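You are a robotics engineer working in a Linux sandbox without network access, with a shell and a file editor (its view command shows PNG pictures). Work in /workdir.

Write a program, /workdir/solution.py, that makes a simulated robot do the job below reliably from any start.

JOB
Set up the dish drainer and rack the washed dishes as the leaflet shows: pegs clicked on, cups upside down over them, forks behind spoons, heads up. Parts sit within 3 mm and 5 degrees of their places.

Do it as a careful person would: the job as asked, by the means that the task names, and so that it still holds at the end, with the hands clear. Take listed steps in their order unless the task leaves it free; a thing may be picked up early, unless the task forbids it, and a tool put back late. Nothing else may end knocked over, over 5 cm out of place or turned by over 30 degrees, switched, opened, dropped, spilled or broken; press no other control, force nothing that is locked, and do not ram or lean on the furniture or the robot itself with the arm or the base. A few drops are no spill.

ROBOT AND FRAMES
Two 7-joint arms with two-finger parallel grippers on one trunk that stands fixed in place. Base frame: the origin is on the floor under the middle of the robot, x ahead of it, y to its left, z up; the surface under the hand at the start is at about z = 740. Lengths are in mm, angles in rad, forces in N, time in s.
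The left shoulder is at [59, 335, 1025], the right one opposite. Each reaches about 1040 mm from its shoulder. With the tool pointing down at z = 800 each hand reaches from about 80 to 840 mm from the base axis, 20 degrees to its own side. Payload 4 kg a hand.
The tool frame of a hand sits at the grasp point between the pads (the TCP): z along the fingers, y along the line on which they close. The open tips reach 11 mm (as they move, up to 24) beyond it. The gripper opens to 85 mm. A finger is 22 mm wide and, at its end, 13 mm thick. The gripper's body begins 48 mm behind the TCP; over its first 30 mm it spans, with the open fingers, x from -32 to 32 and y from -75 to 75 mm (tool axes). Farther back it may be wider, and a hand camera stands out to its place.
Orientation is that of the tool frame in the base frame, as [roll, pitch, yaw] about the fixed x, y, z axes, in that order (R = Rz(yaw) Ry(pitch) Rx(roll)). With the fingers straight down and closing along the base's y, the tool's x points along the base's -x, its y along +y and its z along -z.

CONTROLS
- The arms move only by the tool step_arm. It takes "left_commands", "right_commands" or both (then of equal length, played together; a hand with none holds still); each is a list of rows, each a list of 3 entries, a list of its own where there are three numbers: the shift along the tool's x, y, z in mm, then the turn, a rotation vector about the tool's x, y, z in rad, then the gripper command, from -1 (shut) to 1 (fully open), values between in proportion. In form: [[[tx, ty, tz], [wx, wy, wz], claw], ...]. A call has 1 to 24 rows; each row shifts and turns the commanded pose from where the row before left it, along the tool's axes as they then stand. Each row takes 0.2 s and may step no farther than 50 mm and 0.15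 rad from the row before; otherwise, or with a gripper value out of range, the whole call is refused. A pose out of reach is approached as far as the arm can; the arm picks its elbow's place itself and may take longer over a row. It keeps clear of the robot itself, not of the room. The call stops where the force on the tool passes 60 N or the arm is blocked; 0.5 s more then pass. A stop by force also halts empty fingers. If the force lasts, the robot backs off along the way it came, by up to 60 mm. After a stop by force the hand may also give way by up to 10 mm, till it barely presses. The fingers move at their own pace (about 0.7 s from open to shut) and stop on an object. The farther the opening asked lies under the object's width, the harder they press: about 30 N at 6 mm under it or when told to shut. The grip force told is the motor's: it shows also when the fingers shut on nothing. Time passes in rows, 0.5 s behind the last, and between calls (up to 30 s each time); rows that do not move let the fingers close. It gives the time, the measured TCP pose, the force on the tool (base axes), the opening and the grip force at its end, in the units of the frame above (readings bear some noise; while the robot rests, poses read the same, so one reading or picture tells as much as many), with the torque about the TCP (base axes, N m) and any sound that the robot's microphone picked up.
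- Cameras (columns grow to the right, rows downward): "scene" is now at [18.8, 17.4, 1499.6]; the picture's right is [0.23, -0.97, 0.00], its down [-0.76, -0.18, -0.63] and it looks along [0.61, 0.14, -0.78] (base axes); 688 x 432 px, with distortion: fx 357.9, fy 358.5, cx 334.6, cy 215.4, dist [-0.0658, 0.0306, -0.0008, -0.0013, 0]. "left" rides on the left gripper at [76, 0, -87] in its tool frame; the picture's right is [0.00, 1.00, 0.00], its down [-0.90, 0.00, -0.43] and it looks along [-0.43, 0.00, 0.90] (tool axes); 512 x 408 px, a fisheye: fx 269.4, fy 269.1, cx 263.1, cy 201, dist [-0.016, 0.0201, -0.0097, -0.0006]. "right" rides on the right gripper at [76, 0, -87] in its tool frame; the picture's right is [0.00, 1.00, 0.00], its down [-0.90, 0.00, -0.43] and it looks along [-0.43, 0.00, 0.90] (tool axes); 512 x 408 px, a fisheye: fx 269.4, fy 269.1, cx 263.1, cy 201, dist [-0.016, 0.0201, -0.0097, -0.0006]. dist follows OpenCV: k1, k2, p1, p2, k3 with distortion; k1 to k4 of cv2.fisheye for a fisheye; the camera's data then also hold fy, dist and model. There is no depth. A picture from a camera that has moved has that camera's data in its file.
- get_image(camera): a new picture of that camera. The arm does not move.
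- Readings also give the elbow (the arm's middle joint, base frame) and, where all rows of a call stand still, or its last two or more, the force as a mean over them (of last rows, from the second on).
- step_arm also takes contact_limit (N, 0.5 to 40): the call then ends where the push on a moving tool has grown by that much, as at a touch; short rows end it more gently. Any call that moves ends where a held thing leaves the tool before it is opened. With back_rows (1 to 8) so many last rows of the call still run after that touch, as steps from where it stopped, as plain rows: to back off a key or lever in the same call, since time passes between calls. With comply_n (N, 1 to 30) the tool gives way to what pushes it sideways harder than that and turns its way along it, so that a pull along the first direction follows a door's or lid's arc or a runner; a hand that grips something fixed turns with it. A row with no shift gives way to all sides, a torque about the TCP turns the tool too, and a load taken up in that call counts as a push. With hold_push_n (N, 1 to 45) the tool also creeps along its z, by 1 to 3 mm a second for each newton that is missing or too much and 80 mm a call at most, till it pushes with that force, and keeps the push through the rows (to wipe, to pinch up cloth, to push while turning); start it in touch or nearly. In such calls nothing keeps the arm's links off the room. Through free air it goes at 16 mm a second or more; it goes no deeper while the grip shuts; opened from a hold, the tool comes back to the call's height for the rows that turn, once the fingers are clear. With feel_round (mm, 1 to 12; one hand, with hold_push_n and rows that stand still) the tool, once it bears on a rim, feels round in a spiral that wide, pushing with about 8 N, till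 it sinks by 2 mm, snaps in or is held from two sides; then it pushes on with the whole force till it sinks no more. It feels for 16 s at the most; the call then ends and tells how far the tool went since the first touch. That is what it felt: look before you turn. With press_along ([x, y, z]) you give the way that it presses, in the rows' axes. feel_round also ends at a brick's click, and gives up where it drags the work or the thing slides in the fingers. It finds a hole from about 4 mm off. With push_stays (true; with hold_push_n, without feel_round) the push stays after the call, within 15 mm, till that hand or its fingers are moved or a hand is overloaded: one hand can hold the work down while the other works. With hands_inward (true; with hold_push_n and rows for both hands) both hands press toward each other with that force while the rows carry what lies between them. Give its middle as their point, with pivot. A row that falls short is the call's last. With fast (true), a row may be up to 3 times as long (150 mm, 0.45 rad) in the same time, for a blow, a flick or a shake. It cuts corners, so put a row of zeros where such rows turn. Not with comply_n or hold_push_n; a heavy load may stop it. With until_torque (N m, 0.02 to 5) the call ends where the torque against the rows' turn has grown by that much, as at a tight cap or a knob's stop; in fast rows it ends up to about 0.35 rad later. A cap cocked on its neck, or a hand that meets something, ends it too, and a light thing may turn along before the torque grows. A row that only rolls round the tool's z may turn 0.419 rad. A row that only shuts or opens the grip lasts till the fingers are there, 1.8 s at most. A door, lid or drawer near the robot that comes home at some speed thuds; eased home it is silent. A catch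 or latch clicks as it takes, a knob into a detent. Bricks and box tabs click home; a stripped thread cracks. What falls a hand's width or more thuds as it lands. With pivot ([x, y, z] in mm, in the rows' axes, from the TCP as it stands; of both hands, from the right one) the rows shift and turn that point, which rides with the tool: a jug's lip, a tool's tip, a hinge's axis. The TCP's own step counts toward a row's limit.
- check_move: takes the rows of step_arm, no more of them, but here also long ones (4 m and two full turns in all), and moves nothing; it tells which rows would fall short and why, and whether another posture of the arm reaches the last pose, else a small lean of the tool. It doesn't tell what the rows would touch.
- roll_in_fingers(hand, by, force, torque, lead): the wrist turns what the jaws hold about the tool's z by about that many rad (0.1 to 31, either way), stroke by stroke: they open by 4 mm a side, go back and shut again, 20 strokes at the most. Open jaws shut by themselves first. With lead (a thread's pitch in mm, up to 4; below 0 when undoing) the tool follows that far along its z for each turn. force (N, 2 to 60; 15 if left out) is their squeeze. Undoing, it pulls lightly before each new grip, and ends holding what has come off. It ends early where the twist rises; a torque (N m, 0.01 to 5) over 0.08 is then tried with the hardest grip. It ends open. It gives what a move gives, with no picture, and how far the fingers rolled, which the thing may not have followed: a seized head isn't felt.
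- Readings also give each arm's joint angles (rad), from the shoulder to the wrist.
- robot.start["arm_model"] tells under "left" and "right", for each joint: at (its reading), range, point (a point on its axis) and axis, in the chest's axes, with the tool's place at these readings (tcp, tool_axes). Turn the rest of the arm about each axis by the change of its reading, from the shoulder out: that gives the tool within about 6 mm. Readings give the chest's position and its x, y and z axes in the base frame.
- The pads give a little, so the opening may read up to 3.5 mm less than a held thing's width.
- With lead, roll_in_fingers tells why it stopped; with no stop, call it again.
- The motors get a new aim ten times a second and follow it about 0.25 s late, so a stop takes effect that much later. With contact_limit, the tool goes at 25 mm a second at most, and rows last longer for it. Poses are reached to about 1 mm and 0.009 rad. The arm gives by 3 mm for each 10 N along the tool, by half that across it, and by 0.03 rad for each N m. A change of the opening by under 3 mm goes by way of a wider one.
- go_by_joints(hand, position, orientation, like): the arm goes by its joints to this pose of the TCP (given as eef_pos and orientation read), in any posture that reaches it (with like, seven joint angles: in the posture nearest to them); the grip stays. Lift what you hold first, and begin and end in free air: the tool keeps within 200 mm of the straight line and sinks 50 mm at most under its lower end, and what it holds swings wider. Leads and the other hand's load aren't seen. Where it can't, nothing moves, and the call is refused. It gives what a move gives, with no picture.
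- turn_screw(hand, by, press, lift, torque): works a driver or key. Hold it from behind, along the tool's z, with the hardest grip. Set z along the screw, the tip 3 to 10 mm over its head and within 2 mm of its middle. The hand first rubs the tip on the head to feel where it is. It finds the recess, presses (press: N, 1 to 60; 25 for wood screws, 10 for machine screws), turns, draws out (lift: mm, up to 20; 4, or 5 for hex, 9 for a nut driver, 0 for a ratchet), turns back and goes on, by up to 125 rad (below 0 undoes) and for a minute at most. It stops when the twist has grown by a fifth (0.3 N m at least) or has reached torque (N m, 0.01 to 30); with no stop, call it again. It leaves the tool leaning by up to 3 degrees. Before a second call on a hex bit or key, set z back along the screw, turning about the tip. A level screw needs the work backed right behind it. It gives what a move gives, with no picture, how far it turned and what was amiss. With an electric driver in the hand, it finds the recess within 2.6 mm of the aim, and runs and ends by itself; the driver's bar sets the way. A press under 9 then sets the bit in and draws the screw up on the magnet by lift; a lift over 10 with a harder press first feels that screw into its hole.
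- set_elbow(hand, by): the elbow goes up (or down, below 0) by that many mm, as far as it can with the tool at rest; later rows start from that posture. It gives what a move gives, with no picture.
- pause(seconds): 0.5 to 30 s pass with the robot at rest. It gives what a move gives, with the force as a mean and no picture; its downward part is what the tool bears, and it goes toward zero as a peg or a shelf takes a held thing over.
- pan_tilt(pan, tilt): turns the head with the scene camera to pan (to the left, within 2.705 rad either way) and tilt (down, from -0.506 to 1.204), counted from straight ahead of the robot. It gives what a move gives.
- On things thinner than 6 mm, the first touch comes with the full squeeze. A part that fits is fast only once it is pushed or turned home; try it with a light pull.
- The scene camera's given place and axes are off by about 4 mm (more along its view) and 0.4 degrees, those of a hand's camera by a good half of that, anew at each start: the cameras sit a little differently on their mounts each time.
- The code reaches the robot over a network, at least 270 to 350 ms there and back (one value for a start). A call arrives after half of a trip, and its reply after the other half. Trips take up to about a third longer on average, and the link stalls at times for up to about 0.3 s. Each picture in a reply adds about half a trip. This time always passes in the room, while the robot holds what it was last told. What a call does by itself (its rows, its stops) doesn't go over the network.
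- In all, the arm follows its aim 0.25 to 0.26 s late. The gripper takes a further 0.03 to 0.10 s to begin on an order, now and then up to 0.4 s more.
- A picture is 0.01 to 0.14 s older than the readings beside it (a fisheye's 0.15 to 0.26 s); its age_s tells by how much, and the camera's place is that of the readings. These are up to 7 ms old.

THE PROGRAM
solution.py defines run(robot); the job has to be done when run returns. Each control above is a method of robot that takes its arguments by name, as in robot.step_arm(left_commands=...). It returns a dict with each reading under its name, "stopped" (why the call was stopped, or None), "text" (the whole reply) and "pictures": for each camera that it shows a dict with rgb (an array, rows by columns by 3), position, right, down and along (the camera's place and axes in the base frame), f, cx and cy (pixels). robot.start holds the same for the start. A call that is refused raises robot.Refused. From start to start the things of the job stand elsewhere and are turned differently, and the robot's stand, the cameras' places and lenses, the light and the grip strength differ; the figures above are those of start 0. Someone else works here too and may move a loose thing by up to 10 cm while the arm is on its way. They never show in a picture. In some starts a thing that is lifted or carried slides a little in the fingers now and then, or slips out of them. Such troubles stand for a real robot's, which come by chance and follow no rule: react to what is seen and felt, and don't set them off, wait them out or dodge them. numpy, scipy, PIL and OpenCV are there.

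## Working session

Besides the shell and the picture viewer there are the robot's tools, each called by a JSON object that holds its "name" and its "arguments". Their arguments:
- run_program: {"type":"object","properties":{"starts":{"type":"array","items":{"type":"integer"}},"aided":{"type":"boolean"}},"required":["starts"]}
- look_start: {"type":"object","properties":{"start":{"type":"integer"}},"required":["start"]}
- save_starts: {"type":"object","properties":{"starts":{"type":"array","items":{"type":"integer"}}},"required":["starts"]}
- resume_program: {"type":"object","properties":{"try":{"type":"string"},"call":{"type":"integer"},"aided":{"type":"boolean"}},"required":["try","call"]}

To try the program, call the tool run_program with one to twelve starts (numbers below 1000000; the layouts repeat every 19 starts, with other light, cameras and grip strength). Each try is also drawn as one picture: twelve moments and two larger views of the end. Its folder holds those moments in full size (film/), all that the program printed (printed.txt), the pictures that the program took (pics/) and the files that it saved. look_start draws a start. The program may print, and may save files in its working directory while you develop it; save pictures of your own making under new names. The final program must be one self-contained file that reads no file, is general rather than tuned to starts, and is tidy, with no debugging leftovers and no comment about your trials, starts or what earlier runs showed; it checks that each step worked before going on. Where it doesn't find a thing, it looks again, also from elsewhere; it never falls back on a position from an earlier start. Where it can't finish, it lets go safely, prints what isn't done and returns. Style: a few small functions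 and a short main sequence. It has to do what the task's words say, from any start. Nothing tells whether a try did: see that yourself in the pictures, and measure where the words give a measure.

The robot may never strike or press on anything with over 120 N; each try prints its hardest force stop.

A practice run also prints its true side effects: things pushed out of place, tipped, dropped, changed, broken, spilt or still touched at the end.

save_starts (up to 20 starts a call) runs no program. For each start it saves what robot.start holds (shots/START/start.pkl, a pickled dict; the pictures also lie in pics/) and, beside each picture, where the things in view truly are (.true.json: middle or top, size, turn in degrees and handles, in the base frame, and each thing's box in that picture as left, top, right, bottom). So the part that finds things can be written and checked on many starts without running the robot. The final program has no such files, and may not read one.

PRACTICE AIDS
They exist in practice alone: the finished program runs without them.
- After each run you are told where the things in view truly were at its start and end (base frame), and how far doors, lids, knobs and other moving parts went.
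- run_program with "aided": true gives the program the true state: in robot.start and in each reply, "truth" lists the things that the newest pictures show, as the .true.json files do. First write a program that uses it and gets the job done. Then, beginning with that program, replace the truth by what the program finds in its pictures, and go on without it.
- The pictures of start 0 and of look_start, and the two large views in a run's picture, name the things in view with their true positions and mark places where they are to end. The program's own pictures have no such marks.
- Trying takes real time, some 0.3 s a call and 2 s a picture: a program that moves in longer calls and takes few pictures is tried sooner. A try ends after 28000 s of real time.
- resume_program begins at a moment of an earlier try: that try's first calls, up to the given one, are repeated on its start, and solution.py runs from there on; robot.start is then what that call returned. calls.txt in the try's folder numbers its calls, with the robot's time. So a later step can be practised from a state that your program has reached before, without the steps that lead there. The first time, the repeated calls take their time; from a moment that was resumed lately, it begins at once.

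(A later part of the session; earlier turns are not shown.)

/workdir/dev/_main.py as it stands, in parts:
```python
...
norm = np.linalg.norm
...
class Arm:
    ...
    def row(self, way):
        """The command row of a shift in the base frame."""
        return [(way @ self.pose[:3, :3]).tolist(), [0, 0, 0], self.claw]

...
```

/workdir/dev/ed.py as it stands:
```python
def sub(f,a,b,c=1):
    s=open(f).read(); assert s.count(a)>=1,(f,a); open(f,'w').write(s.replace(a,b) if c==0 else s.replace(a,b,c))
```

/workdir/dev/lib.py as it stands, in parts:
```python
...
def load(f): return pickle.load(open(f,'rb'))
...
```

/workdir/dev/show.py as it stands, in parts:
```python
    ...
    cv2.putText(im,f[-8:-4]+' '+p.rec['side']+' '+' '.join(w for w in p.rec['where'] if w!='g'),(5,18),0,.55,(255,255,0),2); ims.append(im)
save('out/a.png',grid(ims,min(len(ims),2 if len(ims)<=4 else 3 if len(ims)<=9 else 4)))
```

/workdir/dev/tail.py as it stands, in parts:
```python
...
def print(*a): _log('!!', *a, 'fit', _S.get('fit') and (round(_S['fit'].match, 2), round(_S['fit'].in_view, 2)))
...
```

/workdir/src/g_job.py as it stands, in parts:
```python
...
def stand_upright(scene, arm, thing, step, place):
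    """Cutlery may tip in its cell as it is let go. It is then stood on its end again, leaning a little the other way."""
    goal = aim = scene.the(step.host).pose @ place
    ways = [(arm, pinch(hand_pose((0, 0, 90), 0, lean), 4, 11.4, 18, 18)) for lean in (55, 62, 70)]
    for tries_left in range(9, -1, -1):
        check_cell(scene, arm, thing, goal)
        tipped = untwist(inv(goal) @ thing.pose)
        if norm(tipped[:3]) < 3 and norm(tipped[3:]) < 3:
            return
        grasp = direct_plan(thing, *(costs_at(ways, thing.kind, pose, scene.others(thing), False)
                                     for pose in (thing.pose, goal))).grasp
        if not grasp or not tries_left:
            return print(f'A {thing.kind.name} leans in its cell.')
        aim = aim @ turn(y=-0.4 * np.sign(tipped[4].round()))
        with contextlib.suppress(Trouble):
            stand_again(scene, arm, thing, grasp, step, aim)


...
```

{"name": "run_program", "arguments": {"starts": [107,108,109,110]}}

```text
start 107: the program ran to its end; ended at 1844 s after 772 calls; force stops 0; side effects: none; picture: runs/042_start107/film.png
truly, at the start (base frame, mm): dish drainer middle [577.0, 18.0, 752.0], turned -83.0 degrees; plate rack middle [391.0, 147.0, 778.0], turned -93.0 degrees; small plate middle [381.0, 344.0, 752.0], turned 48.0 degrees; small plate middle [390.0, 543.0, 752.0], turned -123.0 degrees; small plate middle [584.0, 315.0, 752.0], turned -71.0 degrees; small plate middle [662.0, 493.0, 752.0], turned -104.0 degrees; juice cup middle [536.0, -218.0, 776.0], turned -105.0 degrees; juice cup middle [542.0, -310.0, 776.0], turned -90.0 degrees; juice cup middle [538.0, -432.0, 776.0], turned -99.0 degrees; juice cup middle [624.0, -374.0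, 776.0], turned -93.0 degrees; cutlery holder middle [675.0, -274.0, 779.0], turned 95.0 degrees; fork middle [406.0, -209.0, 758.0], turned 91.0 degrees; fork middle [409.0, -335.0, 758.0], turned 91.0 degrees; fork middle [410.0, -377.0, 758.0], turned 91.0 degrees; spoon middle [407.0, -251.0, 758.0], turned 91.0 degrees; spoon middle [408.0, -293.0, 758.0], turned 91.0 degrees
truly, at the end (base frame, mm): dish drainer middle [578.0, 18.0, 752.0], turned -83.0 degrees; plate rack middle [616.0, 96.0, 786.0], turned 97.0 degrees; small plate middle [610.0, 145.0, 820.0], turned -170.0 degrees; small plate middle [614.0, 114.0, 820.0], turned 8.0 degrees; small plate middle [617.0, 82.0, 820.0], turned -23.0 degrees; small plate middle [622.0, 50.0, 820.0], turned -179.0 degrees; juice cup middle [508.0, 50.0, 784.0], turned 67.0 degrees; juice cup middle [527.0, -107.0, 784.0], turned 7.0 degrees; juice cup middle [498.0, 131.0, 784.0], turned -15.0 degrees; juice cup middle [516.0, -29.0, 784.0], turned 124.0 degrees; cutlery holder middle [635.0, -61.0, 787.0], turned 97.0 degrees; fork middle [651.0, -92.0, 829.0], turned 96.0 degrees; fork middle [645.0, -25.0, 829.0], turned 96.0 degrees; fork middle [648.0, -59.0, 829.0], turned 96.0 degrees; spoon middle [623.0, -96.0, 830.0], turned 99.0 degrees; spoon middle [619.0, -62.0, 830.0], turned 96.0 degrees
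The drainer is set up and the dishes are racked.

start 108: the program ran to its end; ended at 1721 s after 749 calls; force stops 0; side effects: none; picture: runs/042_start108/film.png
truly, at the start (base frame, mm): dish drainer middle [596.0, 81.0, 752.0], turned -95.0 degrees; plate rack middle [398.0, 178.0, 778.0], turned -100.0 degrees; small plate middle [444.0, 349.0, 752.0], turned -99.0 degrees; small plate middle [422.0, 586.0, 752.0], turned 0.0 degrees; small plate middle [645.0, 345.0, 752.0], turned -100.0 degrees; small plate middle [740.0, 523.0, 752.0], turned 111.0 degrees; juice cup middle [633.0, -170.0, 776.0], turned -101.0 degrees; juice cup middle [577.0, -256.0, 776.0], turned -110.0 degrees; juice cup middle [580.0, -359.0, 776.0], turned -98.0 degrees; juice cup middle [728.0, -342.0, 776.0], turned -114.0 degrees; cutlery holder middle [771.0, -214.0, 779.0], turned -95.0 degrees; fork middle [429.0, -199.0, 758.0], turned 96.0 degrees; fork middle [443.0, -324.0, 758.0], turned 96.0 degrees; fork middle [447.0, -366.0, 758.0], turned 96.0 degrees; spoon middle [434.0, -240.0, 758.0], turned 96.0 degrees; spoon middle [438.0, -282.0, 758.0], turned 96.0 degrees
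truly, at the end (base frame, mm): dish drainer middle [596.0, 81.0, 752.0], turned -95.0 degrees; plate rack middle [650.0, 150.0, 786.0], turned 85.0 degrees; small plate middle [655.0, 199.0, 820.0], turned -13.0 degrees; small plate middle [652.0, 167.0, 820.0], turned 174.0 degrees; small plate middle [649.0, 135.0, 820.0], turned -171.0 degrees; small plate middle [646.0, 103.0, 820.0], turned -6.0 degrees; juice cup middle [535.0, 126.0, 784.0], turned 70.0 degrees; juice cup middle [521.0, -32.0, 784.0], turned 65.0 degrees; juice cup middle [541.0, 207.0, 784.0], turned -13.0 degrees; juice cup middle [528.0, 47.0, 784.0], turned -44.0 degrees; cutlery holder middle [638.0, -8.0, 787.0], turned -95.0 degrees; fork middle [652.0, -10.0, 829.0], turned 86.0 degrees; fork middle [654.0, 24.0, 829.0], turned 85.0 degrees; fork middle [650.0, -44.0, 829.0], turned 86.0 degrees; spoon middle [626.0, 26.0, 830.0], turned 85.0 degrees; spoon middle [624.0, -7.0, 830.0], turned 85.0 degrees
Trying again: things have changed round the cup.
The drainer is set up and the dishes are racked.

start 109: the program ran to its end; ended at 1721 s after 751 calls; force stops 0; side effects: none; picture: runs/042_start109/film.png
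truly, at the start (base frame, mm): dish drainer middle [679.0, 91.0, 752.0], turned -87.0 degrees; plate rack middle [482.0, 185.0, 778.0], turned -79.0 degrees; small plate middle [479.0, 360.0, 752.0], turned -89.0 degrees; small plate middle [498.0, 554.0, 752.0], turned 15.0 degrees; small plate middle [705.0, 375.0, 752.0], turned -68.0 degrees; small plate middle [681.0, 553.0, 752.0], turned 177.0 degrees; juice cup middle [661.0, -169.0, 776.0], turned -70.0 degrees; juice cup middle [634.0, -274.0, 776.0], turned -104.0 degrees; juice cup middle [636.0, -384.0, 776.0], turned -94.0 degrees; juice cup middle [740.0, -364.0, 776.0], turned -73.0 degrees; cutlery holder middle [836.0, -227.0, 779.0], turned -60.0 degrees; fork middle [498.0, -183.0, 758.0], turned 92.0 degrees; fork middle [504.0, -309.0, 758.0], turned 92.0 degrees; fork middle [506.0, -351.0, 758.0], turned 92.0 degrees; spoon middle [500.0, -225.0, 758.0], turned 92.0 degrees; spoon middle [502.0, -267.0, 758.0], turned 92.0 degrees
truly, at the end (base frame, mm): dish drainer middle [679.0, 91.0, 752.0], turned -87.0 degrees; plate rack middle [722.0, 167.0, 786.0], turned -87.0 degrees; small plate middle [723.0, 152.0, 820.0], turned -1.0 degrees; small plate middle [720.0, 216.0, 820.0], turned -176.0 degrees; small plate middle [725.0, 120.0, 820.0], turned -176.0 degrees; small plate middle [721.0, 184.0, 820.0], turned 7.0 degrees; juice cup middle [612.0, 127.0, 784.0], turned 58.0 degrees; juice cup middle [620.0, -33.0, 784.0], turned 109.0 degrees; juice cup middle [608.0, 208.0, 784.0], turned -23.0 degrees; juice cup middle [616.0, 48.0, 784.0], turned -11.0 degrees; cutlery holder middle [733.0, 8.0, 787.0], turned -87.0 degrees; fork middle [743.0, 43.0, 829.0], turned 93.0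 degrees; fork middle [748.0, 8.0, 829.0], turned 93.0 degrees; fork middle [748.0, -26.0, 829.0], turned 93.0 degrees; spoon middle [716.0, 41.0, 830.0], turned 93.0 degrees; spoon middle [719.0, 9.0, 830.0], turned 94.0 degrees
The drainer is set up and the dishes are racked.

start 110: the program ran to its end; ended at 2345 s after 878 calls; force stops 0; side effects: none; picture: runs/042_start110/film.png
truly, at the start (base frame, mm): dish drainer middle [554.0, 28.0, 752.0], turned -89.0 degrees; plate rack middle [359.0, 149.0, 778.0], turned -95.0 degrees; small plate middle [421.0, 323.0, 752.0], turned -82.0 degrees; small plate middle [406.0, 508.0, 752.0], turned -151.0 degrees; small plate middle [598.0, 326.0, 752.0], turned 166.0 degrees; small plate middle [654.0, 526.0, 752.0], turned 88.0 degrees; juice cup middle [559.0, -231.0, 776.0], turned -102.0 degrees; juice cup middle [549.0, -328.0, 776.0], turned -84.0 degrees; juice cup middle [535.0, -425.0, 776.0], turned -85.0 degrees; juice cup middle [676.0, -412.0, 776.0], turned -83.0 degrees; cutlery holder middle [691.0, -285.0, 779.0], turned 20.0 degrees; fork middle [379.0, -219.0, 758.0], turned 91.0 degrees; fork middle [383.0, -345.0, 758.0], turned 91.0 degrees; fork middle [384.0, -387.0, 758.0], turned 91.0 degrees; spoon middle [380.0, -261.0, 758.0], turned 91.0 degrees; spoon middle [381.0, -303.0, 758.0], turned 91.0 degrees
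truly, at the end (base frame, mm): dish drainer middle [554.0, 28.0, 752.0], turned -89.0 degrees; plate rack middle [601.0, 102.0, 786.0], turned 91.0 degrees; small plate middle [602.0, 87.0, 820.0], turned 172.0 degrees; small plate middle [602.0, 119.0, 820.0], turned 1.0 degrees; small plate middle [601.0, 151.0, 820.0], turned -180.0 degrees; small plate middle [602.0, 55.0, 820.0], turned -6.0 degrees; juice cup middle [487.0, 148.0, 784.0], turned 18.0 degrees; juice cup middle [490.0, -93.0, 784.0], turned 66.0 degrees; juice cup middle [488.0, 66.0, 784.0], turned -4.0 degrees; juice cup middle [489.0, -13.0, 784.0], turned -22.0 degrees; cutlery holder middle [603.0, -57.0, 787.0], turned 91.0 degrees; fork middle [614.0, -58.0, 829.0], turned 91.0 degrees; fork middle [615.0, -25.0, 829.0], turned 91.0 degrees; fork middle [617.0, -92.0, 829.0], turned 91.0 degrees; spoon middle [589.0, -24.0, 830.0], turned 91.0 degrees; spoon middle [589.0, -93.0, 830.0], turned 91.0 degrees
Trying again: the fork does not sit in the fingers as it should.
The drainer is set up and the dishes are racked.
```

```bash
cd /workdir; ls runs/042_start107 runs/042_start107/film; ls runs/042_start107/pics | wc -l; head -5 runs/042_start107/calls.txt; grep -ic "thud\|pop" runs/042_start1*/calls.txt; du -sh runs; df -h . | tail -1
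```

```text
runs/042_start107:
calls.txt
film
film.png
pics
printed.txt
solution.py

runs/042_start107/film:
00_0s.png
01_87s.png
02_171s.png
03_305s.png
04_544s.png
05_695s.png
06_898s.png
07_1065s.png
08_1345s.png
09_1597s.png
10_1702s.png
11_1844s.png
314
1 8.0 s go_by_joints
2 14.4 s go_by_joints
3 15.8 s pan_tilt
4 16.2 s get_image
5 27.1 s go_by_joints
runs/042_start107/calls.txt:0
runs/042_start108/calls.txt:0
runs/042_start109/calls.txt:0
runs/042_start110/calls.txt:0
4.8G	runs
/dev/vda        252G  6.3G   75G   8% /
```

View /workdir/runs/042_start110/film.png

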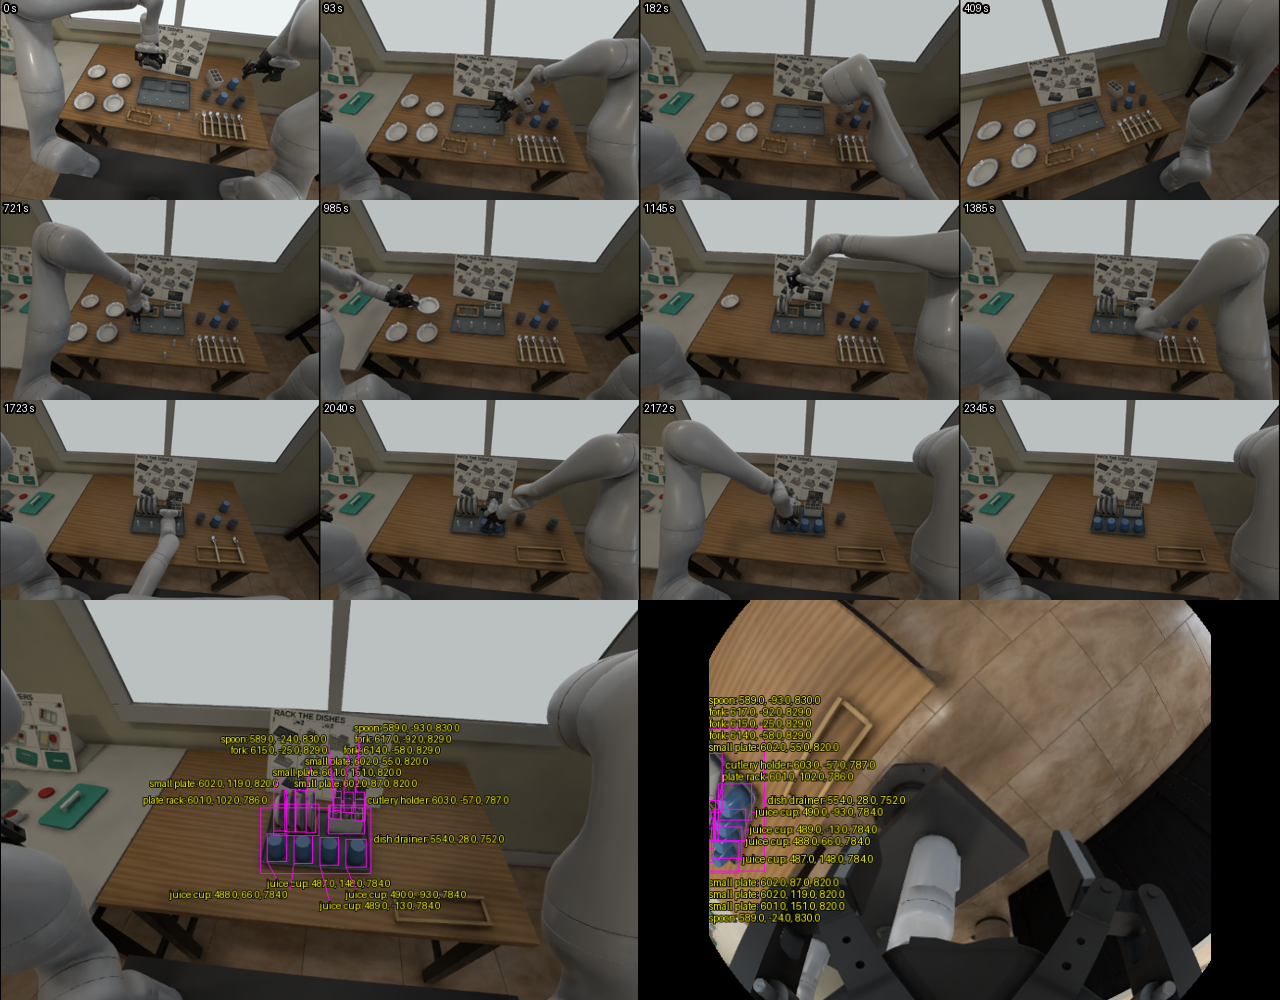

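```bash
cd /workdir; cat > dev/meas.py <<'EOF'
"""python dev/meas.py < pasted 'truly, at the end' lines"""
import re,sys,numpy as np
goals={'plate rack':[(48,74,786)],'cutlery holder':[(48,-86,787)],'small plate':[(48,74+y+1.5,820) for y in(48,16,-16,-48)],
'juice cup':[(-66,y,784) for y in(120,40,-40,-120)],'fork':[(61.75,-86+y,829.5) for y in(34.3,0,-34.3)],'spoon':[(34.25,-86+y,829.5) for y in(34.3,0,-34.3)]}
for line in sys.stdin:
    T=[(n.strip(),np.array(eval(c)),float(a)) for n,c,a in re.findall(r'([a-z ]+) middle (\[.*?\]), turned (-?[\d.]+)',line)]
    if not T: continue
    d=next(t for t in T if 'drainer' in t[0]); yaw=(d[2]+180)%180-90; c,s=np.cos(np.radians(yaw)),np.sin(np.radians(yaw)); out={}
    for n,p,a in T:
        if n in goals:
            v=p-d[1]; q=np.array([c*v[0]+s*v[1],-s*v[0]+c*v[1],p[2]]); e=min(np.linalg.norm(q-g) for g in goals[n])
            out.setdefault(n,[]).append(f'{e:.1f}'+(f'/{(a-d[2]+90)%180-90:.0f}°' if n not in('small plate','juice cup') else ''))
    print(line[:4],'; '.join(f"{n.split()[-1]} {' '.join(v)}" for n,v in out.items()))
EOF
python dev/meas.py <<'EOF'
107: dish drainer middle [578.0, 18.0, 752.0], turned -83.0 degrees; plate rack middle [616.0, 96.0, 786.0], turned 97.0 degrees; small plate middle [610.0, 145.0, 820.0], turned -170.0 degrees; small plate middle [614.0, 114.0, 820.0], turned 8.0 degrees; small plate middle [617.0, 82.0, 820.0], turned -23.0 degrees; small plate middle [622.0, 50.0, 820.0], turned -179.0 degrees; juice cup middle [508.0, 50.0, 784.0], turned 67.0 degrees; juice cup middle [527.0, -107.0, 784.0], turned 7.0 degrees; juice cup middle [498.0, 131.0, 784.0], turned -15.0 degrees; juice cup middle [516.0, -29.0, 784.0], turned 124.0 degrees; cutlery holder middle [635.0, -61.0, 787.0], turned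 97.0 degrees; fork middle [651.0, -92.0, 829.0], turned 96.0 degrees; fork middle [645.0, -25.0, 829.0], turned 96.0 degrees; fork middle [648.0, -59.0, 829.0], turned 96.0 degrees; spoon middle [623.0, -96.0, 830.0], turned 99.0 degrees; spoon middle [619.0, -62.0, 830.0], turned 96.0 degrees
108: dish drainer middle [596.0, 81.0, 752.0], turned -95.0 degrees; plate rack middle [650.0, 150.0, 786.0], turned 85.0 degrees; small plate middle [655.0, 199.0, 820.0], turned -13.0 degrees; small plate middle [652.0, 167.0, 820.0], turned 174.0 degrees; small plate middle [649.0, 135.0, 820.0], turned -171.0 degrees; small plate middle [646.0, 103.0, 820.0], turned -6.0 degrees; juice cup middle [535.0, 126.0, 784.0], turned 70.0 degrees; juice cup middle [521.0, -32.0, 784.0], turned 65.0 degrees; juice cup middle [541.0, 207.0, 784.0], turned -13.0 degrees; juice cup middle [528.0, 47.0, 784.0], turned -44.0 degrees; cutlery holder middle [638.0, -8.0, 787.0], turned -95.0 degrees; fork middle [652.0, -10.0, 829.0], turned 86.0 degrees; fork middle [654.0, 24.0, 829.0], turned 85.0 degrees; fork middle [650.0, -44.0, 829.0], turned 86.0 degrees; spoon middle [626.0, 26.0, 830.0], turned 85.0 degrees; spoon middle [624.0, -7.0, 830.0], turned 85.0 degrees
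109: dish drainer middle [679.0, 91.0, 752.0], turned -87.0 degrees; plate rack middle [722.0, 167.0, 786.0], turned -87.0 degrees; small plate middle [723.0, 152.0, 820.0], turned -1.0 degrees; small plate middle [720.0, 216.0, 820.0], turned -176.0 degrees; small plate middle [725.0, 120.0, 820.0], turned -176.0 degrees; small plate middle [721.0, 184.0, 820.0], turned 7.0 degrees; juice cup middle [612.0, 127.0, 784.0], turned 58.0 degrees; juice cup middle [620.0, -33.0, 784.0], turned 109.0 degrees; juice cup middle [608.0, 208.0, 784.0], turned -23.0 degrees; juice cup middle [616.0, 48.0, 784.0], turned -11.0 degrees; cutlery holder middle [733.0, 8.0, 787.0], turned -87.0 degrees; fork middle [743.0, 43.0, 829.0], turned 93.0 degrees; fork middle [748.0, 8.0, 829.0], turned 93.0 degrees; fork middle [748.0, -26.0, 829.0], turned 93.0 degrees; spoon middle [716.0, 41.0, 830.0], turned 93.0 degrees; spoon middle [719.0, 9.0, 830.0], turned 94.0 degrees
110: dish drainer middle [554.0, 28.0, 752.0], turned -89.0 degrees; plate rack middle [601.0, 102.0, 786.0], turned 91.0 degrees; small plate middle [602.0, 87.0, 820.0], turned 172.0 degrees; small plate middle [602.0, 119.0, 820.0], turned 1.0 degrees; small plate middle [601.0, 151.0, 820.0], turned -180.0 degrees; small plate middle [602.0, 55.0, 820.0], turned -6.0 degrees; juice cup middle [487.0, 148.0, 784.0], turned 18.0 degrees; juice cup middle [490.0, -93.0, 784.0], turned 66.0 degrees; juice cup middle [488.0, 66.0, 784.0], turned -4.0 degrees; juice cup middle [489.0, -13.0, 784.0], turned -22.0 degrees; cutlery holder middle [603.0, -57.0, 787.0], turned 91.0 degrees; fork middle [614.0, -58.0, 829.0], turned 91.0 degrees; fork middle [615.0, -25.0, 829.0], turned 91.0 degrees; fork middle [617.0, -92.0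, 829.0], turned 91.0 degrees; spoon middle [589.0, -24.0, 830.0], turned 91.0 degrees; spoon middle [589.0, -93.0, 830.0], turned 91.0 degrees
EOF
ls runs/042_start107/pics | tail -50 | grep png | tr '\n' ' '; cat runs/042_start107/pics/$(ls runs/042_start107/pics | tail -2 | head -1) | head -c 600
```

```text
107: rack 1.4/0°; plate 1.5 0.8 1.7 1.2; cup 0.5 2.2 1.9 1.6; holder 1.2/0°; fork 3.5/-1° 1.1/-1° 2.0/-1°; spoon 3.9/2° 3.7/-1°
108: rack 0.6/0°; plate 0.9 1.0 1.1 1.2; cup 1.4 1.4 0.8 1.2; holder 1.9/0°; fork 2.0/1° 1.1/0° 3.0/1°; spoon 0.8/0° 1.6/0°
109: rack 1.1/0°; plate 1.2 1.0 1.1 1.4; cup 1.1 0.9 1.3 0.9; holder 1.6/0°; fork 0.7/0° 2.9/0° 1.2/0°; spoon 0.5/0° 2.5/1°
110: rack 0.9/0°; plate 1.7 2.1 1.8 1.4; cup 1.6 0.2 1.1 0.3; holder 0.5/0°; fork 3.5/0° 2.9/0° 1.3/0°; spoon 1.0/0° 1.9/0°
691_right.png 695_right.png 703_scene.png 706_right.png 709_right.png 713_right.png 715_right.png 721_right.png 725_right.png 732_scene.png 735_right.png 740_right.png 742_right.png 750_right.png 754_right.png 768_left.png 775_scene.png 778_left.png 783_right.png 785_right.png 791_right.png 795_right.png 811_left.png 816_scene.png 819_left.png {"position": [518.0, 106.0, 959.1], "right": [-0.802, -0.5975, -0.0008], "down": [-0.5904, 0.7923, 0.154], "along": [-0.0914, 0.1239, -0.9881], "f": 269.4, "cx": 263.1, "cy": 201.0, "fy": 269.1, "dist": [-0.016, 0.0201, -0.0097, -0.0006], "model": "fisheye", "age_s": 0.232}
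```

```bash
cd /workdir; cat > /tmp/end042.txt <<'EOF'
107: dish drainer middle [578.0, 18.0, 752.0], turned -83.0 degrees; cutlery holder middle [635.0, -61.0, 787.0], turned 97.0 degrees; fork middle [651.0, -92.0, 829.0], turned 96.0 degrees; fork middle [645.0, -25.0, 829.0], turned 96.0 degrees; fork middle [648.0, -59.0, 829.0], turned 96.0 degrees; spoon middle [623.0, -96.0, 830.0], turned 99.0 degrees; spoon middle [619.0, -62.0, 830.0], turned 96.0 degrees
108: dish drainer middle [596.0, 81.0, 752.0], turned -95.0 degrees; cutlery holder middle [638.0, -8.0, 787.0], turned -95.0 degrees; fork middle [652.0, -10.0, 829.0], turned 86.0 degrees; fork middle [654.0, 24.0, 829.0], turned 85.0 degrees; fork middle [650.0, -44.0, 829.0], turned 86.0 degrees; spoon middle [626.0, 26.0, 830.0], turned 85.0 degrees; spoon middle [624.0, -7.0, 830.0], turned 85.0 degrees
109: dish drainer middle [679.0, 91.0, 752.0], turned -87.0 degrees; cutlery holder middle [733.0, 8.0, 787.0], turned -87.0 degrees; fork middle [743.0, 43.0, 829.0], turned 93.0 degrees; fork middle [748.0, 8.0, 829.0], turned 93.0 degrees; fork middle [748.0, -26.0, 829.0], turned 93.0 degrees; spoon middle [716.0, 41.0, 830.0], turned 93.0 degrees; spoon middle [719.0, 9.0, 830.0], turned 94.0 degrees
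110: dish drainer middle [554.0, 28.0, 752.0], turned -89.0 degrees; cutlery holder middle [603.0, -57.0, 787.0], turned 91.0 degrees; fork middle [614.0, -58.0, 829.0], turned 91.0 degrees; fork middle [615.0, -25.0, 829.0], turned 91.0 degrees; fork middle [617.0, -92.0, 829.0], turned 91.0 degrees; spoon middle [589.0, -24.0, 830.0], turned 91.0 degrees; spoon middle [589.0, -93.0, 830.0], turned 91.0 degrees
EOF
cat >> dev/meas.py <<'EOF'
    h=next(t for t in T if 'holder' in t[0]); row=[]
    for n,p,a in T:
        if n in('fork','spoon'):
            v=p-h[1]; q=np.array([c*v[0]+s*v[1],-s*v[0]+c*v[1]]); e=min((q-(13.75*(1 if n=='fork' else -1),y) for y in(34.3,0,-34.3)),key=np.linalg.norm)
            row.append(f'{n[0]}({e[0]:+.1f},{e[1]:+.1f})={np.linalg.norm(e):.1f}')
    print('     in holder:',*row)
EOF
python dev/meas.py < /tmp/end042.txt | grep holder:
cat > dev/ends.py <<'EOF'
"""python dev/ends.py RUN start... -> out/a.png: per start: zoom on the end, and the hand picture at the first cup's place"""
import sys,glob,json,cv2,numpy as np
rows=[]
for st in sys.argv[2:]:
    d=f'runs/{sys.argv[1]}_start{st}'
    end=cv2.imread(sorted(glob.glob(d+'/film/*.png'))[-1])
    hsv=cv2.cvtColor(end,cv2.COLOR_BGR2HSV); m=(hsv[...,0]>95)&(hsv[...,0]<125)&(hsv[...,1]>110)&(hsv[...,2]>45); m[:,:200]=0; m[:,520:]=0; m[:100]=0
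    v,u=np.median(np.nonzero(m),axis=1).astype(int); crop=cv2.resize(end[max(v-85,0):v+35,u-80:u+80],(544,408),interpolation=cv2.INTER_CUBIC)
    ps=sorted(glob.glob(d+'/pics/*_right.json'),key=lambda f:int(f.split('/')[-1].split('_')[0]))
    fwd=[f for f in ps if json.load(open(f))['along'][0]>0.35 and json.load(open(f))['position'][2]>930 and json.load(open(f))['position'][1]>-190 and json.load(open(f))['position'][2]<1010]
    im=cv2.imread(fwd[-1].replace('.json','.png')); cv2.putText(im,f"{st} {fwd[-1].split('/')[-1]}",(5,20),0,.6,(0,255,255),2)
    rows.append(np.hstack([crop,im]))
cv2.imwrite('out/a.png',np.vstack(rows))
EOF
python dev/ends.py 042 107 108 109 110
```

```text
     in holder: f(-1.6,+1.6)=2.3 f(+0.6,+0.2)=0.6 f(-0.6,+0.4)=0.7 s(-2.4,+1.0)=2.6 s(-2.3,+1.0)=2.4
     in holder: f(+0.4,-0.8)=0.9 f(-0.6,-1.0)=1.2 f(+1.3,-0.5)=1.4 s(-1.2,-1.5)=1.9 s(-0.3,-0.2)=0.4
     in holder: f(-1.9,+0.1)=1.9 f(+1.2,-0.8)=1.5 f(-0.5,-0.4)=0.7 s(-1.5,-0.5)=1.6 s(-0.2,+1.7)=1.7
     in holder: f(-2.8,-1.2)=3.0 f(-1.2,-2.5)=2.8 f(-0.4,-0.9)=1.0 s(+0.3,-1.1)=1.1 s(-0.9,-1.5)=1.7
```

View /workdir/out/a.png

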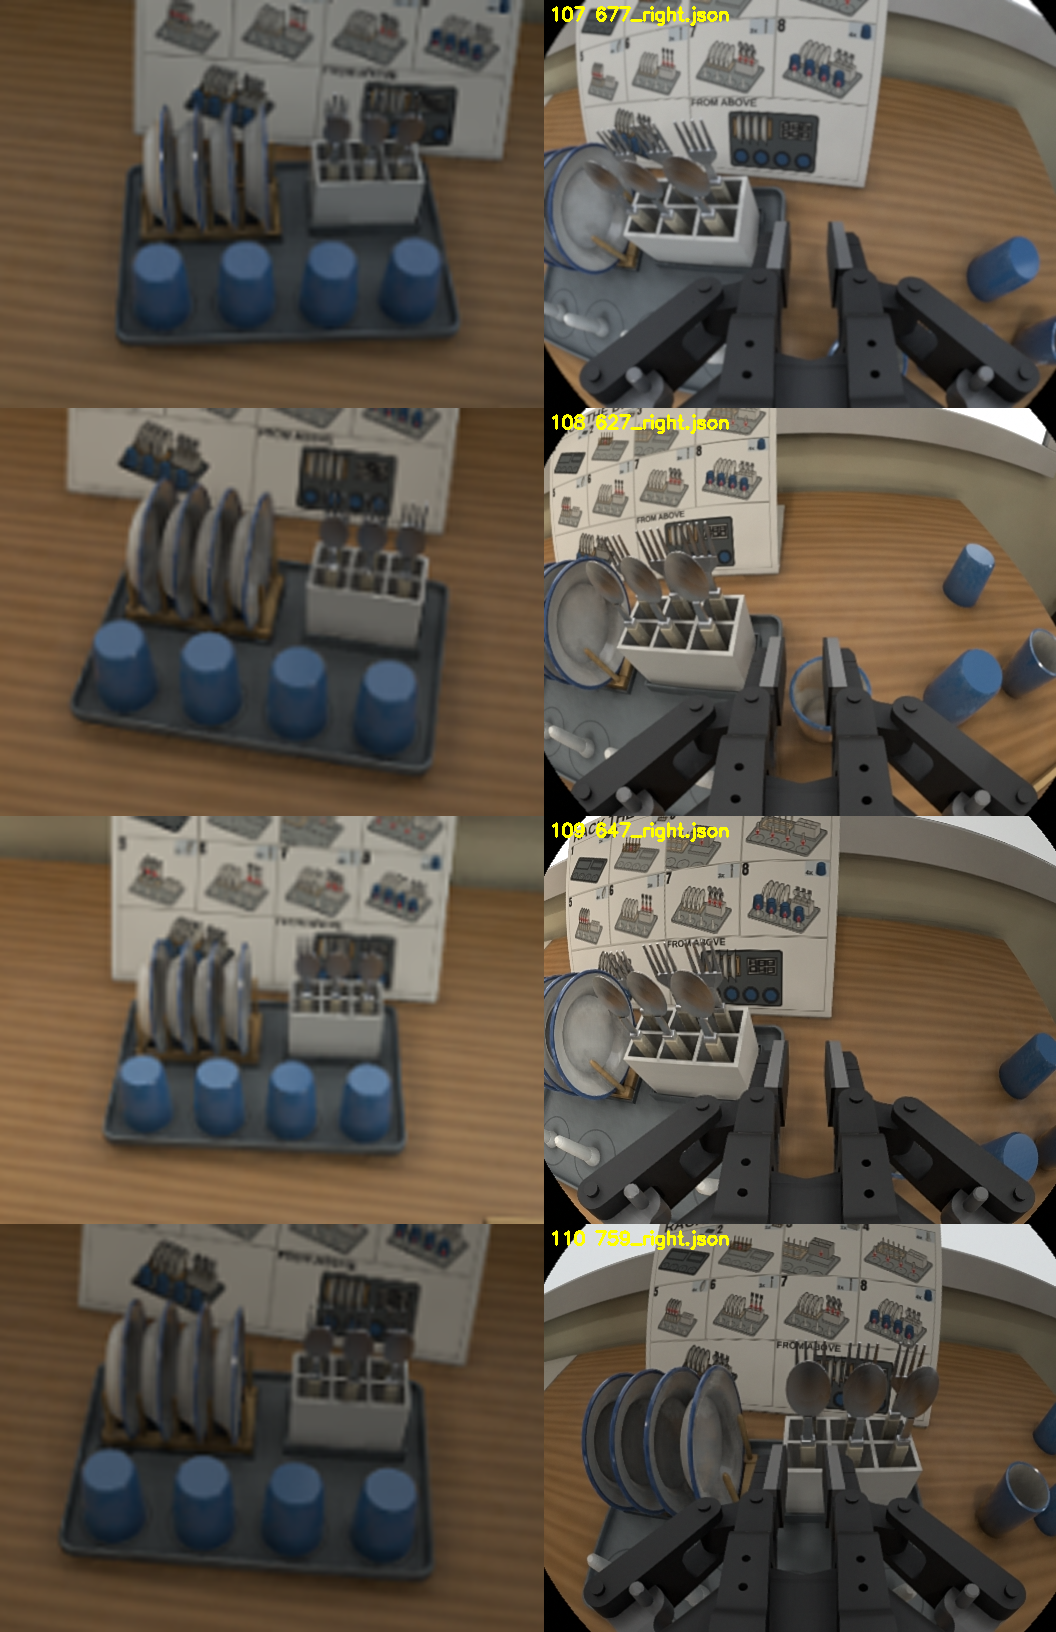

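```bash
cd /workdir; cat > dev/restands.py <<'EOF'
import sys,glob,json,numpy as np
for st in sys.argv[2:]:
    d=f'runs/{sys.argv[1]}_start{st}'
    L=[l.split() for l in open(d+'/calls.txt')]; t=[float(l[1]) for l in L]; n=[l[3] for l in L]
    c=[t[i] for i in range(1,len(L)-3) if n[i]=='step_arm' and n[i+1]=='get_image' and n[i+2]=='step_arm' and n[i+3]=='get_image' and 4.6<t[i]-t[i-1]<5.6]
    groups=[]
    for x in c:
        if groups and x-groups[-1][-1]<50: groups[-1].append(x)
        else: groups.append([x])
    print(st,[(int(g[0]),len(g)) for g in groups])
EOF
python dev/restands.py 042 107 108 109 110
```

```text
107 [(939, 1), (1017, 1), (1097, 1), (1178, 2), (1286, 1), (1363, 4)]
108 [(891, 1), (966, 2), (1063, 1), (1136, 1), (1209, 1), (1282, 1)]
109 [(904, 1), (979, 1), (1049, 1), (1120, 1), (1195, 4), (1348, 1)]
110 [(1322, 3), (1542, 2), (1657, 1), (1733, 1), (1835, 1), (1910, 1)]
```

```bash
cd /workdir; python - <<'EOF'
import sys; sys.path.insert(0,'dev')
from ed import sub
G='src/g_job.py'
sub(G,"""    for tries_left in range(9, -1, -1):
        check_cell""","""    for tries_left in range(11, -1, -1):
        check_cell""")
sub(G,"if norm(tipped[:3]) < 3 and norm(tipped[3:]) < 3:","if norm(tipped[:3]) < 3.2 - tries_left / 10 and norm(tipped[3:]) < 3:")
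EOF
python dev/build.py --final; cp solution.py /tmp/final_043.py; diff /tmp/final_042.py solution.py
```

```text
1953c1953
<     for tries_left in range(9, -1, -1):
---
>     for tries_left in range(11, -1, -1):
1956c1956
<         if norm(tipped[:3]) < 3 and norm(tipped[3:]) < 3:
---
>         if norm(tipped[:3]) < 3.2 - tries_left / 10 and norm(tipped[3:]) < 3:
```

{"name": "run_program", "arguments": {"starts": [111,112,113,114]}}

```text
start 111: the program ran to its end; ended at 1951 s after 847 calls; force stops 0; side effects: none; picture: runs/043_start111/film.png
truly, at the start (base frame, mm): dish drainer middle [727.0, 26.0, 752.0], turned -86.0 degrees; plate rack middle [506.0, 113.0, 778.0], turned -93.0 degrees; small plate middle [573.0, 284.0, 752.0], turned -86.0 degrees; small plate middle [507.0, 496.0, 752.0], turned 171.0 degrees; small plate middle [776.0, 347.0, 752.0], turned -3.0 degrees; small plate middle [784.0, 498.0, 752.0], turned -2.0 degrees; juice cup middle [698.0, -223.0, 776.0], turned -64.0 degrees; juice cup middle [678.0, -326.0, 776.0], turned -89.0 degrees; juice cup middle [689.0, -412.0, 776.0], turned -85.0 degrees; juice cup middle [833.0, -397.0, 776.0], turned -86.0 degrees; cutlery holder middle [864.0, -287.0, 779.0], turned 107.0 degrees; fork middle [559.0, -239.0, 758.0], turned 83.0 degrees; fork middle [543.0, -364.0, 758.0], turned 83.0 degrees; fork middle [538.0, -405.0, 758.0], turned 83.0 degrees; spoon middle [554.0, -280.0, 758.0], turned 83.0 degrees; spoon middle [548.0, -322.0, 758.0], turned 83.0 degrees
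truly, at the end (base frame, mm): dish drainer middle [727.0, 25.0, 752.0], turned -86.0 degrees; plate rack middle [769.0, 102.0, 786.0], turned -86.0 degrees; small plate middle [765.0, 151.0, 820.0], turned -178.0 degrees; small plate middle [768.0, 119.0, 820.0], turned 4.0 degrees; small plate middle [770.0, 87.0, 820.0], turned -8.0 degrees; small plate middle [773.0, 55.0, 820.0], turned 4.0 degrees; juice cup middle [653.0, 141.0, 784.0], turned -22.0 degrees; juice cup middle [671.0, -100.0, 784.0], turned -55.0 degrees; juice cup middle [658.0, 60.0, 784.0], turned 44.0 degrees; juice cup middle [666.0, -20.0, 784.0], turned 24.0 degrees; cutlery holder middle [782.0, -57.0, 787.0], turned 94.0 degrees; fork middle [794.0, -23.0, 829.0], turned 92.0 degrees; fork middle [797.0, -90.0, 829.0], turned 94.0 degrees; fork middle [795.0, -57.0, 829.0], turned 94.0 degrees; spoon middle [769.0, -93.0, 830.0], turned 94.0 degrees; spoon middle [764.0, -24.0, 830.0], turned 93.0 degrees
The drainer is set up and the dishes are racked.

start 112: the program ran to its end; ended at 1937 s after 849 calls; force stops 0; side effects: none; picture: runs/043_start112/film.png
truly, at the start (base frame, mm): dish drainer middle [546.0, 85.0, 752.0], turned -87.0 degrees; plate rack middle [310.0, 180.0, 778.0], turned -98.0 degrees; small plate middle [331.0, 376.0, 752.0], turned 56.0 degrees; small plate middle [326.0, 588.0, 752.0], turned -63.0 degrees; small plate middle [576.0, 350.0, 752.0], turned 105.0 degrees; small plate middle [597.0, 563.0, 752.0], turned -55.0 degrees; juice cup middle [503.0, -172.0, 776.0], turned -122.0 degrees; juice cup middle [494.0, -263.0, 776.0], turned -92.0 degrees; juice cup middle [496.0, -350.0, 776.0], turned -88.0 degrees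; juice cup middle [639.0, -330.0, 776.0], turned -73.0 degrees; cutlery holder middle [454.0, -464.0, 779.0], turned -98.0 degrees; fork middle [368.0, -151.0, 758.0], turned 87.0 degrees; fork middle [361.0, -277.0, 758.0], turned 87.0 degrees; fork middle [358.0, -319.0, 758.0], turned 87.0 degrees; spoon middle [366.0, -193.0, 758.0], turned 87.0 degrees; spoon middle [363.0, -235.0, 758.0], turned 87.0 degrees
truly, at the end (base frame, mm): dish drainer middle [546.0, 84.0, 752.0], turned -87.0 degrees; plate rack middle [590.0, 160.0, 786.0], turned 93.0 degrees; small plate middle [587.0, 209.0, 820.0], turned -176.0 degrees; small plate middle [589.0, 177.0, 820.0], turned 7.0 degrees; small plate middle [592.0, 113.0, 820.0], turned -179.0 degrees; small plate middle [591.0, 145.0, 820.0], turned -5.0 degrees; juice cup middle [477.0, 120.0, 784.0], turned 80.0 degrees; juice cup middle [487.0, -38.0, 784.0], turned -88.0 degrees; juice cup middle [474.0, 200.0, 784.0], turned 0.0 degrees; juice cup middle [482.0, 42.0, 784.0], turned -40.0 degrees; cutlery holder middle [599.0, 1.0, 787.0], turned -87.0 degrees; fork middle [612.0, 37.0, 829.0], turned 94.0 degrees; fork middle [615.0, -32.0, 829.0], turned 93.0 degrees; fork middle [614.0, 2.0, 829.0], turned 94.0 degrees; spoon middle [586.0, 0.0, 830.0], turned 94.0 degrees; spoon middle [583.0, 34.0, 830.0], turned 93.0 degrees
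Trying again: the spoon does not sit in the fingers as it should.
The drainer is set up and the dishes are racked.

start 113: the program ran to its end; ended at 1856 s after 870 calls; force stops 0; side effects: none; picture: runs/043_start113/film.png
truly, at the start (base frame, mm): dish drainer middle [653.0, 26.0, 752.0], turned -86.0 degrees; plate rack middle [475.0, 130.0, 778.0], turned -89.0 degrees; small plate middle [520.0, 288.0, 752.0], turned -95.0 degrees; small plate middle [513.0, 474.0, 752.0], turned -77.0 degrees; small plate middle [684.0, 289.0, 752.0], turned -84.0 degrees; small plate middle [835.0, 462.0, 752.0], turned -69.0 degrees; juice cup middle [630.0, -223.0, 776.0], turned -88.0 degrees; juice cup middle [635.0, -314.0, 776.0], turned -87.0 degrees; juice cup middle [636.0, -420.0, 776.0], turned -91.0 degrees; juice cup middle [831.0, -329.0, 776.0], turned -60.0 degrees; cutlery holder middle [757.0, -232.0, 779.0], turned 179.0 degrees; fork middle [503.0, -220.0, 758.0], turned 92.0 degrees; fork middle [507.0, -346.0, 758.0], turned 92.0 degrees; fork middle [508.0, -388.0, 758.0], turned 92.0 degrees; spoon middle [504.0, -262.0, 758.0], turned 92.0 degrees; spoon middle [506.0, -304.0, 758.0], turned 92.0 degrees
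truly, at the end (base frame, mm): dish drainer middle [653.0, 26.0, 752.0], turned -86.0 degrees; plate rack middle [696.0, 102.0, 786.0], turned -86.0 degrees; small plate middle [692.0, 151.0, 820.0], turned 179.0 degrees; small plate middle [694.0, 119.0, 820.0], turned 179.0 degrees; small plate middle [699.0, 55.0, 821.0], turned 0.0 degrees; small plate middle [696.0, 87.0, 820.0], turned -177.0 degrees; juice cup middle [585.0, 61.0, 784.0], turned 92.0 degrees; juice cup middle [595.0, -97.0, 784.0], turned 112.0 degrees; juice cup middle [580.0, 141.0, 784.0], turned -11.0 degrees; juice cup middle [590.0, -18.0, 784.0], turned 3.0 degrees; cutlery holder middle [707.0, -57.0, 787.0], turned -86.0 degrees; fork middle [722.0, -56.0, 829.0], turned 94.0 degrees; fork middle [719.0, -23.0, 829.0], turned 94.0 degrees; fork middle [721.0, -90.0, 829.0], turned 94.0 degrees; spoon middle [692.0, -58.0, 830.0], turned 94.0 degrees; spoon middle [695.0, -91.0, 830.0], turned 95.0 degrees
The drainer is set up and the dishes are racked.

start 114: the program ran to its end; ended at 1839 s after 860 calls; force stops 0; side effects: none; picture: runs/043_start114/film.png
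truly, at the start (base frame, mm): dish drainer middle [737.0, 195.0, 752.0], turned -90.0 degrees; plate rack middle [544.0, 286.0, 778.0], turned -75.0 degrees; small plate middle [543.0, 449.0, 752.0], turned -88.0 degrees; small plate middle [561.0, 647.0, 752.0], turned 21.0 degrees; small plate middle [722.0, 445.0, 752.0], turned -90.0 degrees; small plate middle [849.0, 643.0, 752.0], turned 45.0 degrees; juice cup middle [714.0, -70.0, 776.0], turned -116.0 degrees; juice cup middle [684.0, -172.0, 776.0], turned -93.0 degrees; juice cup middle [672.0, -304.0, 776.0], turned -102.0 degrees; juice cup middle [773.0, -247.0, 776.0], turned -79.0 degrees; cutlery holder middle [830.0, -114.0, 779.0], turned 60.0 degrees; fork middle [557.0, -57.0, 758.0], turned 85.0 degrees; fork middle [547.0, -183.0, 758.0], turned 85.0 degrees; fork middle [544.0, -225.0, 758.0], turned 85.0 degrees; spoon middle [554.0, -99.0, 758.0], turned 85.0 degrees; spoon middle [550.0, -141.0, 758.0], turned 85.0 degrees
truly, at the end (base frame, mm): dish drainer middle [737.0, 195.0, 752.0], turned -90.0 degrees; plate rack middle [784.0, 267.0, 786.0], turned -90.0 degrees; small plate middle [785.0, 253.0, 820.0], turned 177.0 degrees; small plate middle [784.0, 221.0, 820.0], turned -179.0 degrees; small plate middle [784.0, 317.0, 821.0], turned -77.0 degrees; small plate middle [784.0, 285.0, 820.0], turned -5.0 degrees; juice cup middle [670.0, 315.0, 784.0], turned 26.0 degrees; juice cup middle [671.0, 76.0, 784.0], turned 31.0 degrees; juice cup middle [670.0, 235.0, 784.0], turned -171.0 degrees; juice cup middle [671.0, 155.0, 784.0], turned -48.0 degrees; cutlery holder middle [784.0, 109.0, 787.0], turned 89.0 degrees; fork middle [798.0, 74.0, 829.0], turned 89.0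 degrees; fork middle [799.0, 108.0, 829.0], turned 90.0 degrees; fork middle [800.0, 142.0, 829.0], turned 89.0 degrees; spoon middle [771.0, 74.0, 830.0], turned 90.0 degrees; spoon middle [769.0, 109.0, 830.0], turned 90.0 degrees
Trying again: things have changed round the plate.
The drainer is set up and the dishes are racked.
```

```bash
cd /workdir; cmp solution.py /tmp/final_043.py && echo same; python dev/meas.py <<'EOF'
111: dish drainer middle [727.0, 25.0, 752.0], turned -86.0 degrees; plate rack middle [769.0, 102.0, 786.0], turned -86.0 degrees; small plate middle [765.0, 151.0, 820.0], turned -178.0 degrees; small plate middle [768.0, 119.0, 820.0], turned 4.0 degrees; small plate middle [770.0, 87.0, 820.0], turned -8.0 degrees; small plate middle [773.0, 55.0, 820.0], turned 4.0 degrees; juice cup middle [653.0, 141.0, 784.0], turned -22.0 degrees; juice cup middle [671.0, -100.0, 784.0], turned -55.0 degrees; juice cup middle [658.0, 60.0, 784.0], turned 44.0 degrees; juice cup middle [666.0, -20.0, 784.0], turned 24.0 degrees; cutlery holder middle [782.0, -57.0, 787.0], turned 94.0 degrees; fork middle [794.0, -23.0, 829.0], turned 92.0 degrees; fork middle [797.0, -90.0, 829.0], turned 94.0 degrees; fork middle [795.0, -57.0, 829.0], turned 94.0 degrees; spoon middle [769.0, -93.0, 830.0], turned 94.0 degrees; spoon middle [764.0, -24.0, 830.0], turned 93.0 degrees
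112: dish drainer middle [546.0, 84.0, 752.0], turned -87.0 degrees; plate rack middle [590.0, 160.0, 786.0], turned 93.0 degrees; small plate middle [587.0, 209.0, 820.0], turned -176.0 degrees; small plate middle [589.0, 177.0, 820.0], turned 7.0 degrees; small plate middle [592.0, 113.0, 820.0], turned -179.0 degrees; small plate middle [591.0, 145.0, 820.0], turned -5.0 degrees; juice cup middle [477.0, 120.0, 784.0], turned 80.0 degrees; juice cup middle [487.0, -38.0, 784.0], turned -88.0 degrees; juice cup middle [474.0, 200.0, 784.0], turned 0.0 degrees; juice cup middle [482.0, 42.0, 784.0], turned -40.0 degrees; cutlery holder middle [599.0, 1.0, 787.0], turned -87.0 degrees; fork middle [612.0, 37.0, 829.0], turned 94.0 degrees; fork middle [615.0, -32.0, 829.0], turned 93.0 degrees; fork middle [614.0, 2.0, 829.0], turned 94.0 degrees; spoon middle [586.0, 0.0, 830.0], turned 94.0 degrees; spoon middle [583.0, 34.0, 830.0], turned 93.0 degrees
113: dish drainer middle [653.0, 26.0, 752.0], turned -86.0 degrees; plate rack middle [696.0, 102.0, 786.0], turned -86.0 degrees; small plate middle [692.0, 151.0, 820.0], turned 179.0 degrees; small plate middle [694.0, 119.0, 820.0], turned 179.0 degrees; small plate middle [699.0, 55.0, 821.0], turned 0.0 degrees; small plate middle [696.0, 87.0, 820.0], turned -177.0 degrees; juice cup middle [585.0, 61.0, 784.0], turned 92.0 degrees; juice cup middle [595.0, -97.0, 784.0], turned 112.0 degrees; juice cup middle [580.0, 141.0, 784.0], turned -11.0 degrees; juice cup middle [590.0, -18.0, 784.0], turned 3.0 degrees; cutlery holder middle [707.0, -57.0, 787.0], turned -86.0 degrees; fork middle [722.0, -56.0, 829.0], turned 94.0 degrees; fork middle [719.0, -23.0, 829.0], turned 94.0 degrees; fork middle [721.0, -90.0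, 829.0], turned 94.0 degrees; spoon middle [692.0, -58.0, 830.0], turned 94.0 degrees; spoon middle [695.0, -91.0, 830.0], turned 95.0 degrees
114: dish drainer middle [737.0, 195.0, 752.0], turned -90.0 degrees; plate rack middle [784.0, 267.0, 786.0], turned -90.0 degrees; small plate middle [785.0, 253.0, 820.0], turned 177.0 degrees; small plate middle [784.0, 221.0, 820.0], turned -179.0 degrees; small plate middle [784.0, 317.0, 821.0], turned -77.0 degrees; small plate middle [784.0, 285.0, 820.0], turned -5.0 degrees; juice cup middle [670.0, 315.0, 784.0], turned 26.0 degrees; juice cup middle [671.0, 76.0, 784.0], turned 31.0 degrees; juice cup middle [670.0, 235.0, 784.0], turned -171.0 degrees; juice cup middle [671.0, 155.0, 784.0], turned -48.0 degrees; cutlery holder middle [784.0, 109.0, 787.0], turned 89.0 degrees; fork middle [798.0, 74.0, 829.0], turned 89.0 degrees; fork middle [799.0, 108.0, 829.0], turned 90.0 degrees; fork middle [800.0, 142.0, 829.0], turned 89.0 degrees; spoon middle [771.0, 74.0, 830.0], turned 90.0 degrees; spoon middle [769.0, 109.0, 830.0], turned 90.0 degrees
EOF
python dev/restands.py 043 111 112 113 114; python dev/ends.py 043 111 112 113 114
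```

```text
same
111: rack 0.7/0°; plate 1.4 0.8 1.0 0.8; cup 0.9 1.6 0.5 2.1; holder 1.2/0°; fork 2.0/-2° 0.9/0° 0.8/0°; spoon 0.8/0° 0.9/-1°
     in holder: f(+0.6,-1.2)=1.4 f(-1.1,+0.3)=1.1 f(-0.8,-0.9)=1.2 s(-1.7,-0.7)=1.9 s(-1.9,-0.1)=1.9
112: rack 0.4/0°; plate 1.0 0.9 1.1 0.9; cup 1.1 1.4 0.4 1.4; holder 0.7/0°; fork 2.2/1° 1.5/0° 2.0/1°; spoon 1.4/1° 0.5/0°
     in holder: f(+1.1,+1.0)=1.5 f(+0.5,+0.5)=0.7 f(+1.3,+0.2)=1.3 s(+0.7,-0.3)=0.8 s(-0.5,-0.5)=0.7
113: rack 1.2/0°; plate 1.6 1.7 2.0 1.9; cup 0.7 1.4 1.2 0.5; holder 0.6/0°; fork 1.6/0° 2.0/0° 2.1/0°; spoon 1.4/0° 1.0/1°
     in holder: f(+1.3,-0.0)=1.3 f(+0.6,-1.2)=1.4 f(-2.1,+0.4)=2.1 s(-1.3,+0.0)=1.3 s(-0.6,+1.2)=1.4
114: rack 2.2/0°; plate 1.5 1.8 2.1 1.8; cup 1.0 1.0 1.0 0.0; holder 1.0/-1°; fork 1.1/-1° 1.1/0° 1.9/-1°; spoon 0.9/0° 2.3/0°
     in holder: f(+0.2,-0.7)=0.7 f(+1.2,-1.0)=1.6 f(+2.2,-1.3)=2.6 s(+0.8,-0.7)=1.0 s(-1.2,+0.0)=1.2
111 [(954, 4), (1129, 1), (1222, 2), (1325, 5), (1513, 1), (1584, 1)]
112 [(916, 2), (1016, 2), (1121, 1), (1278, 4), (1431, 2), (1532, 1)]
113 [(897, 2), (1000, 3), (1125, 6), (1327, 1), (1397, 1), (1469, 2)]
114 [(869, 4), (1020, 4), (1171, 1), (1245, 1), (1319, 1), (1389, 2)]
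```

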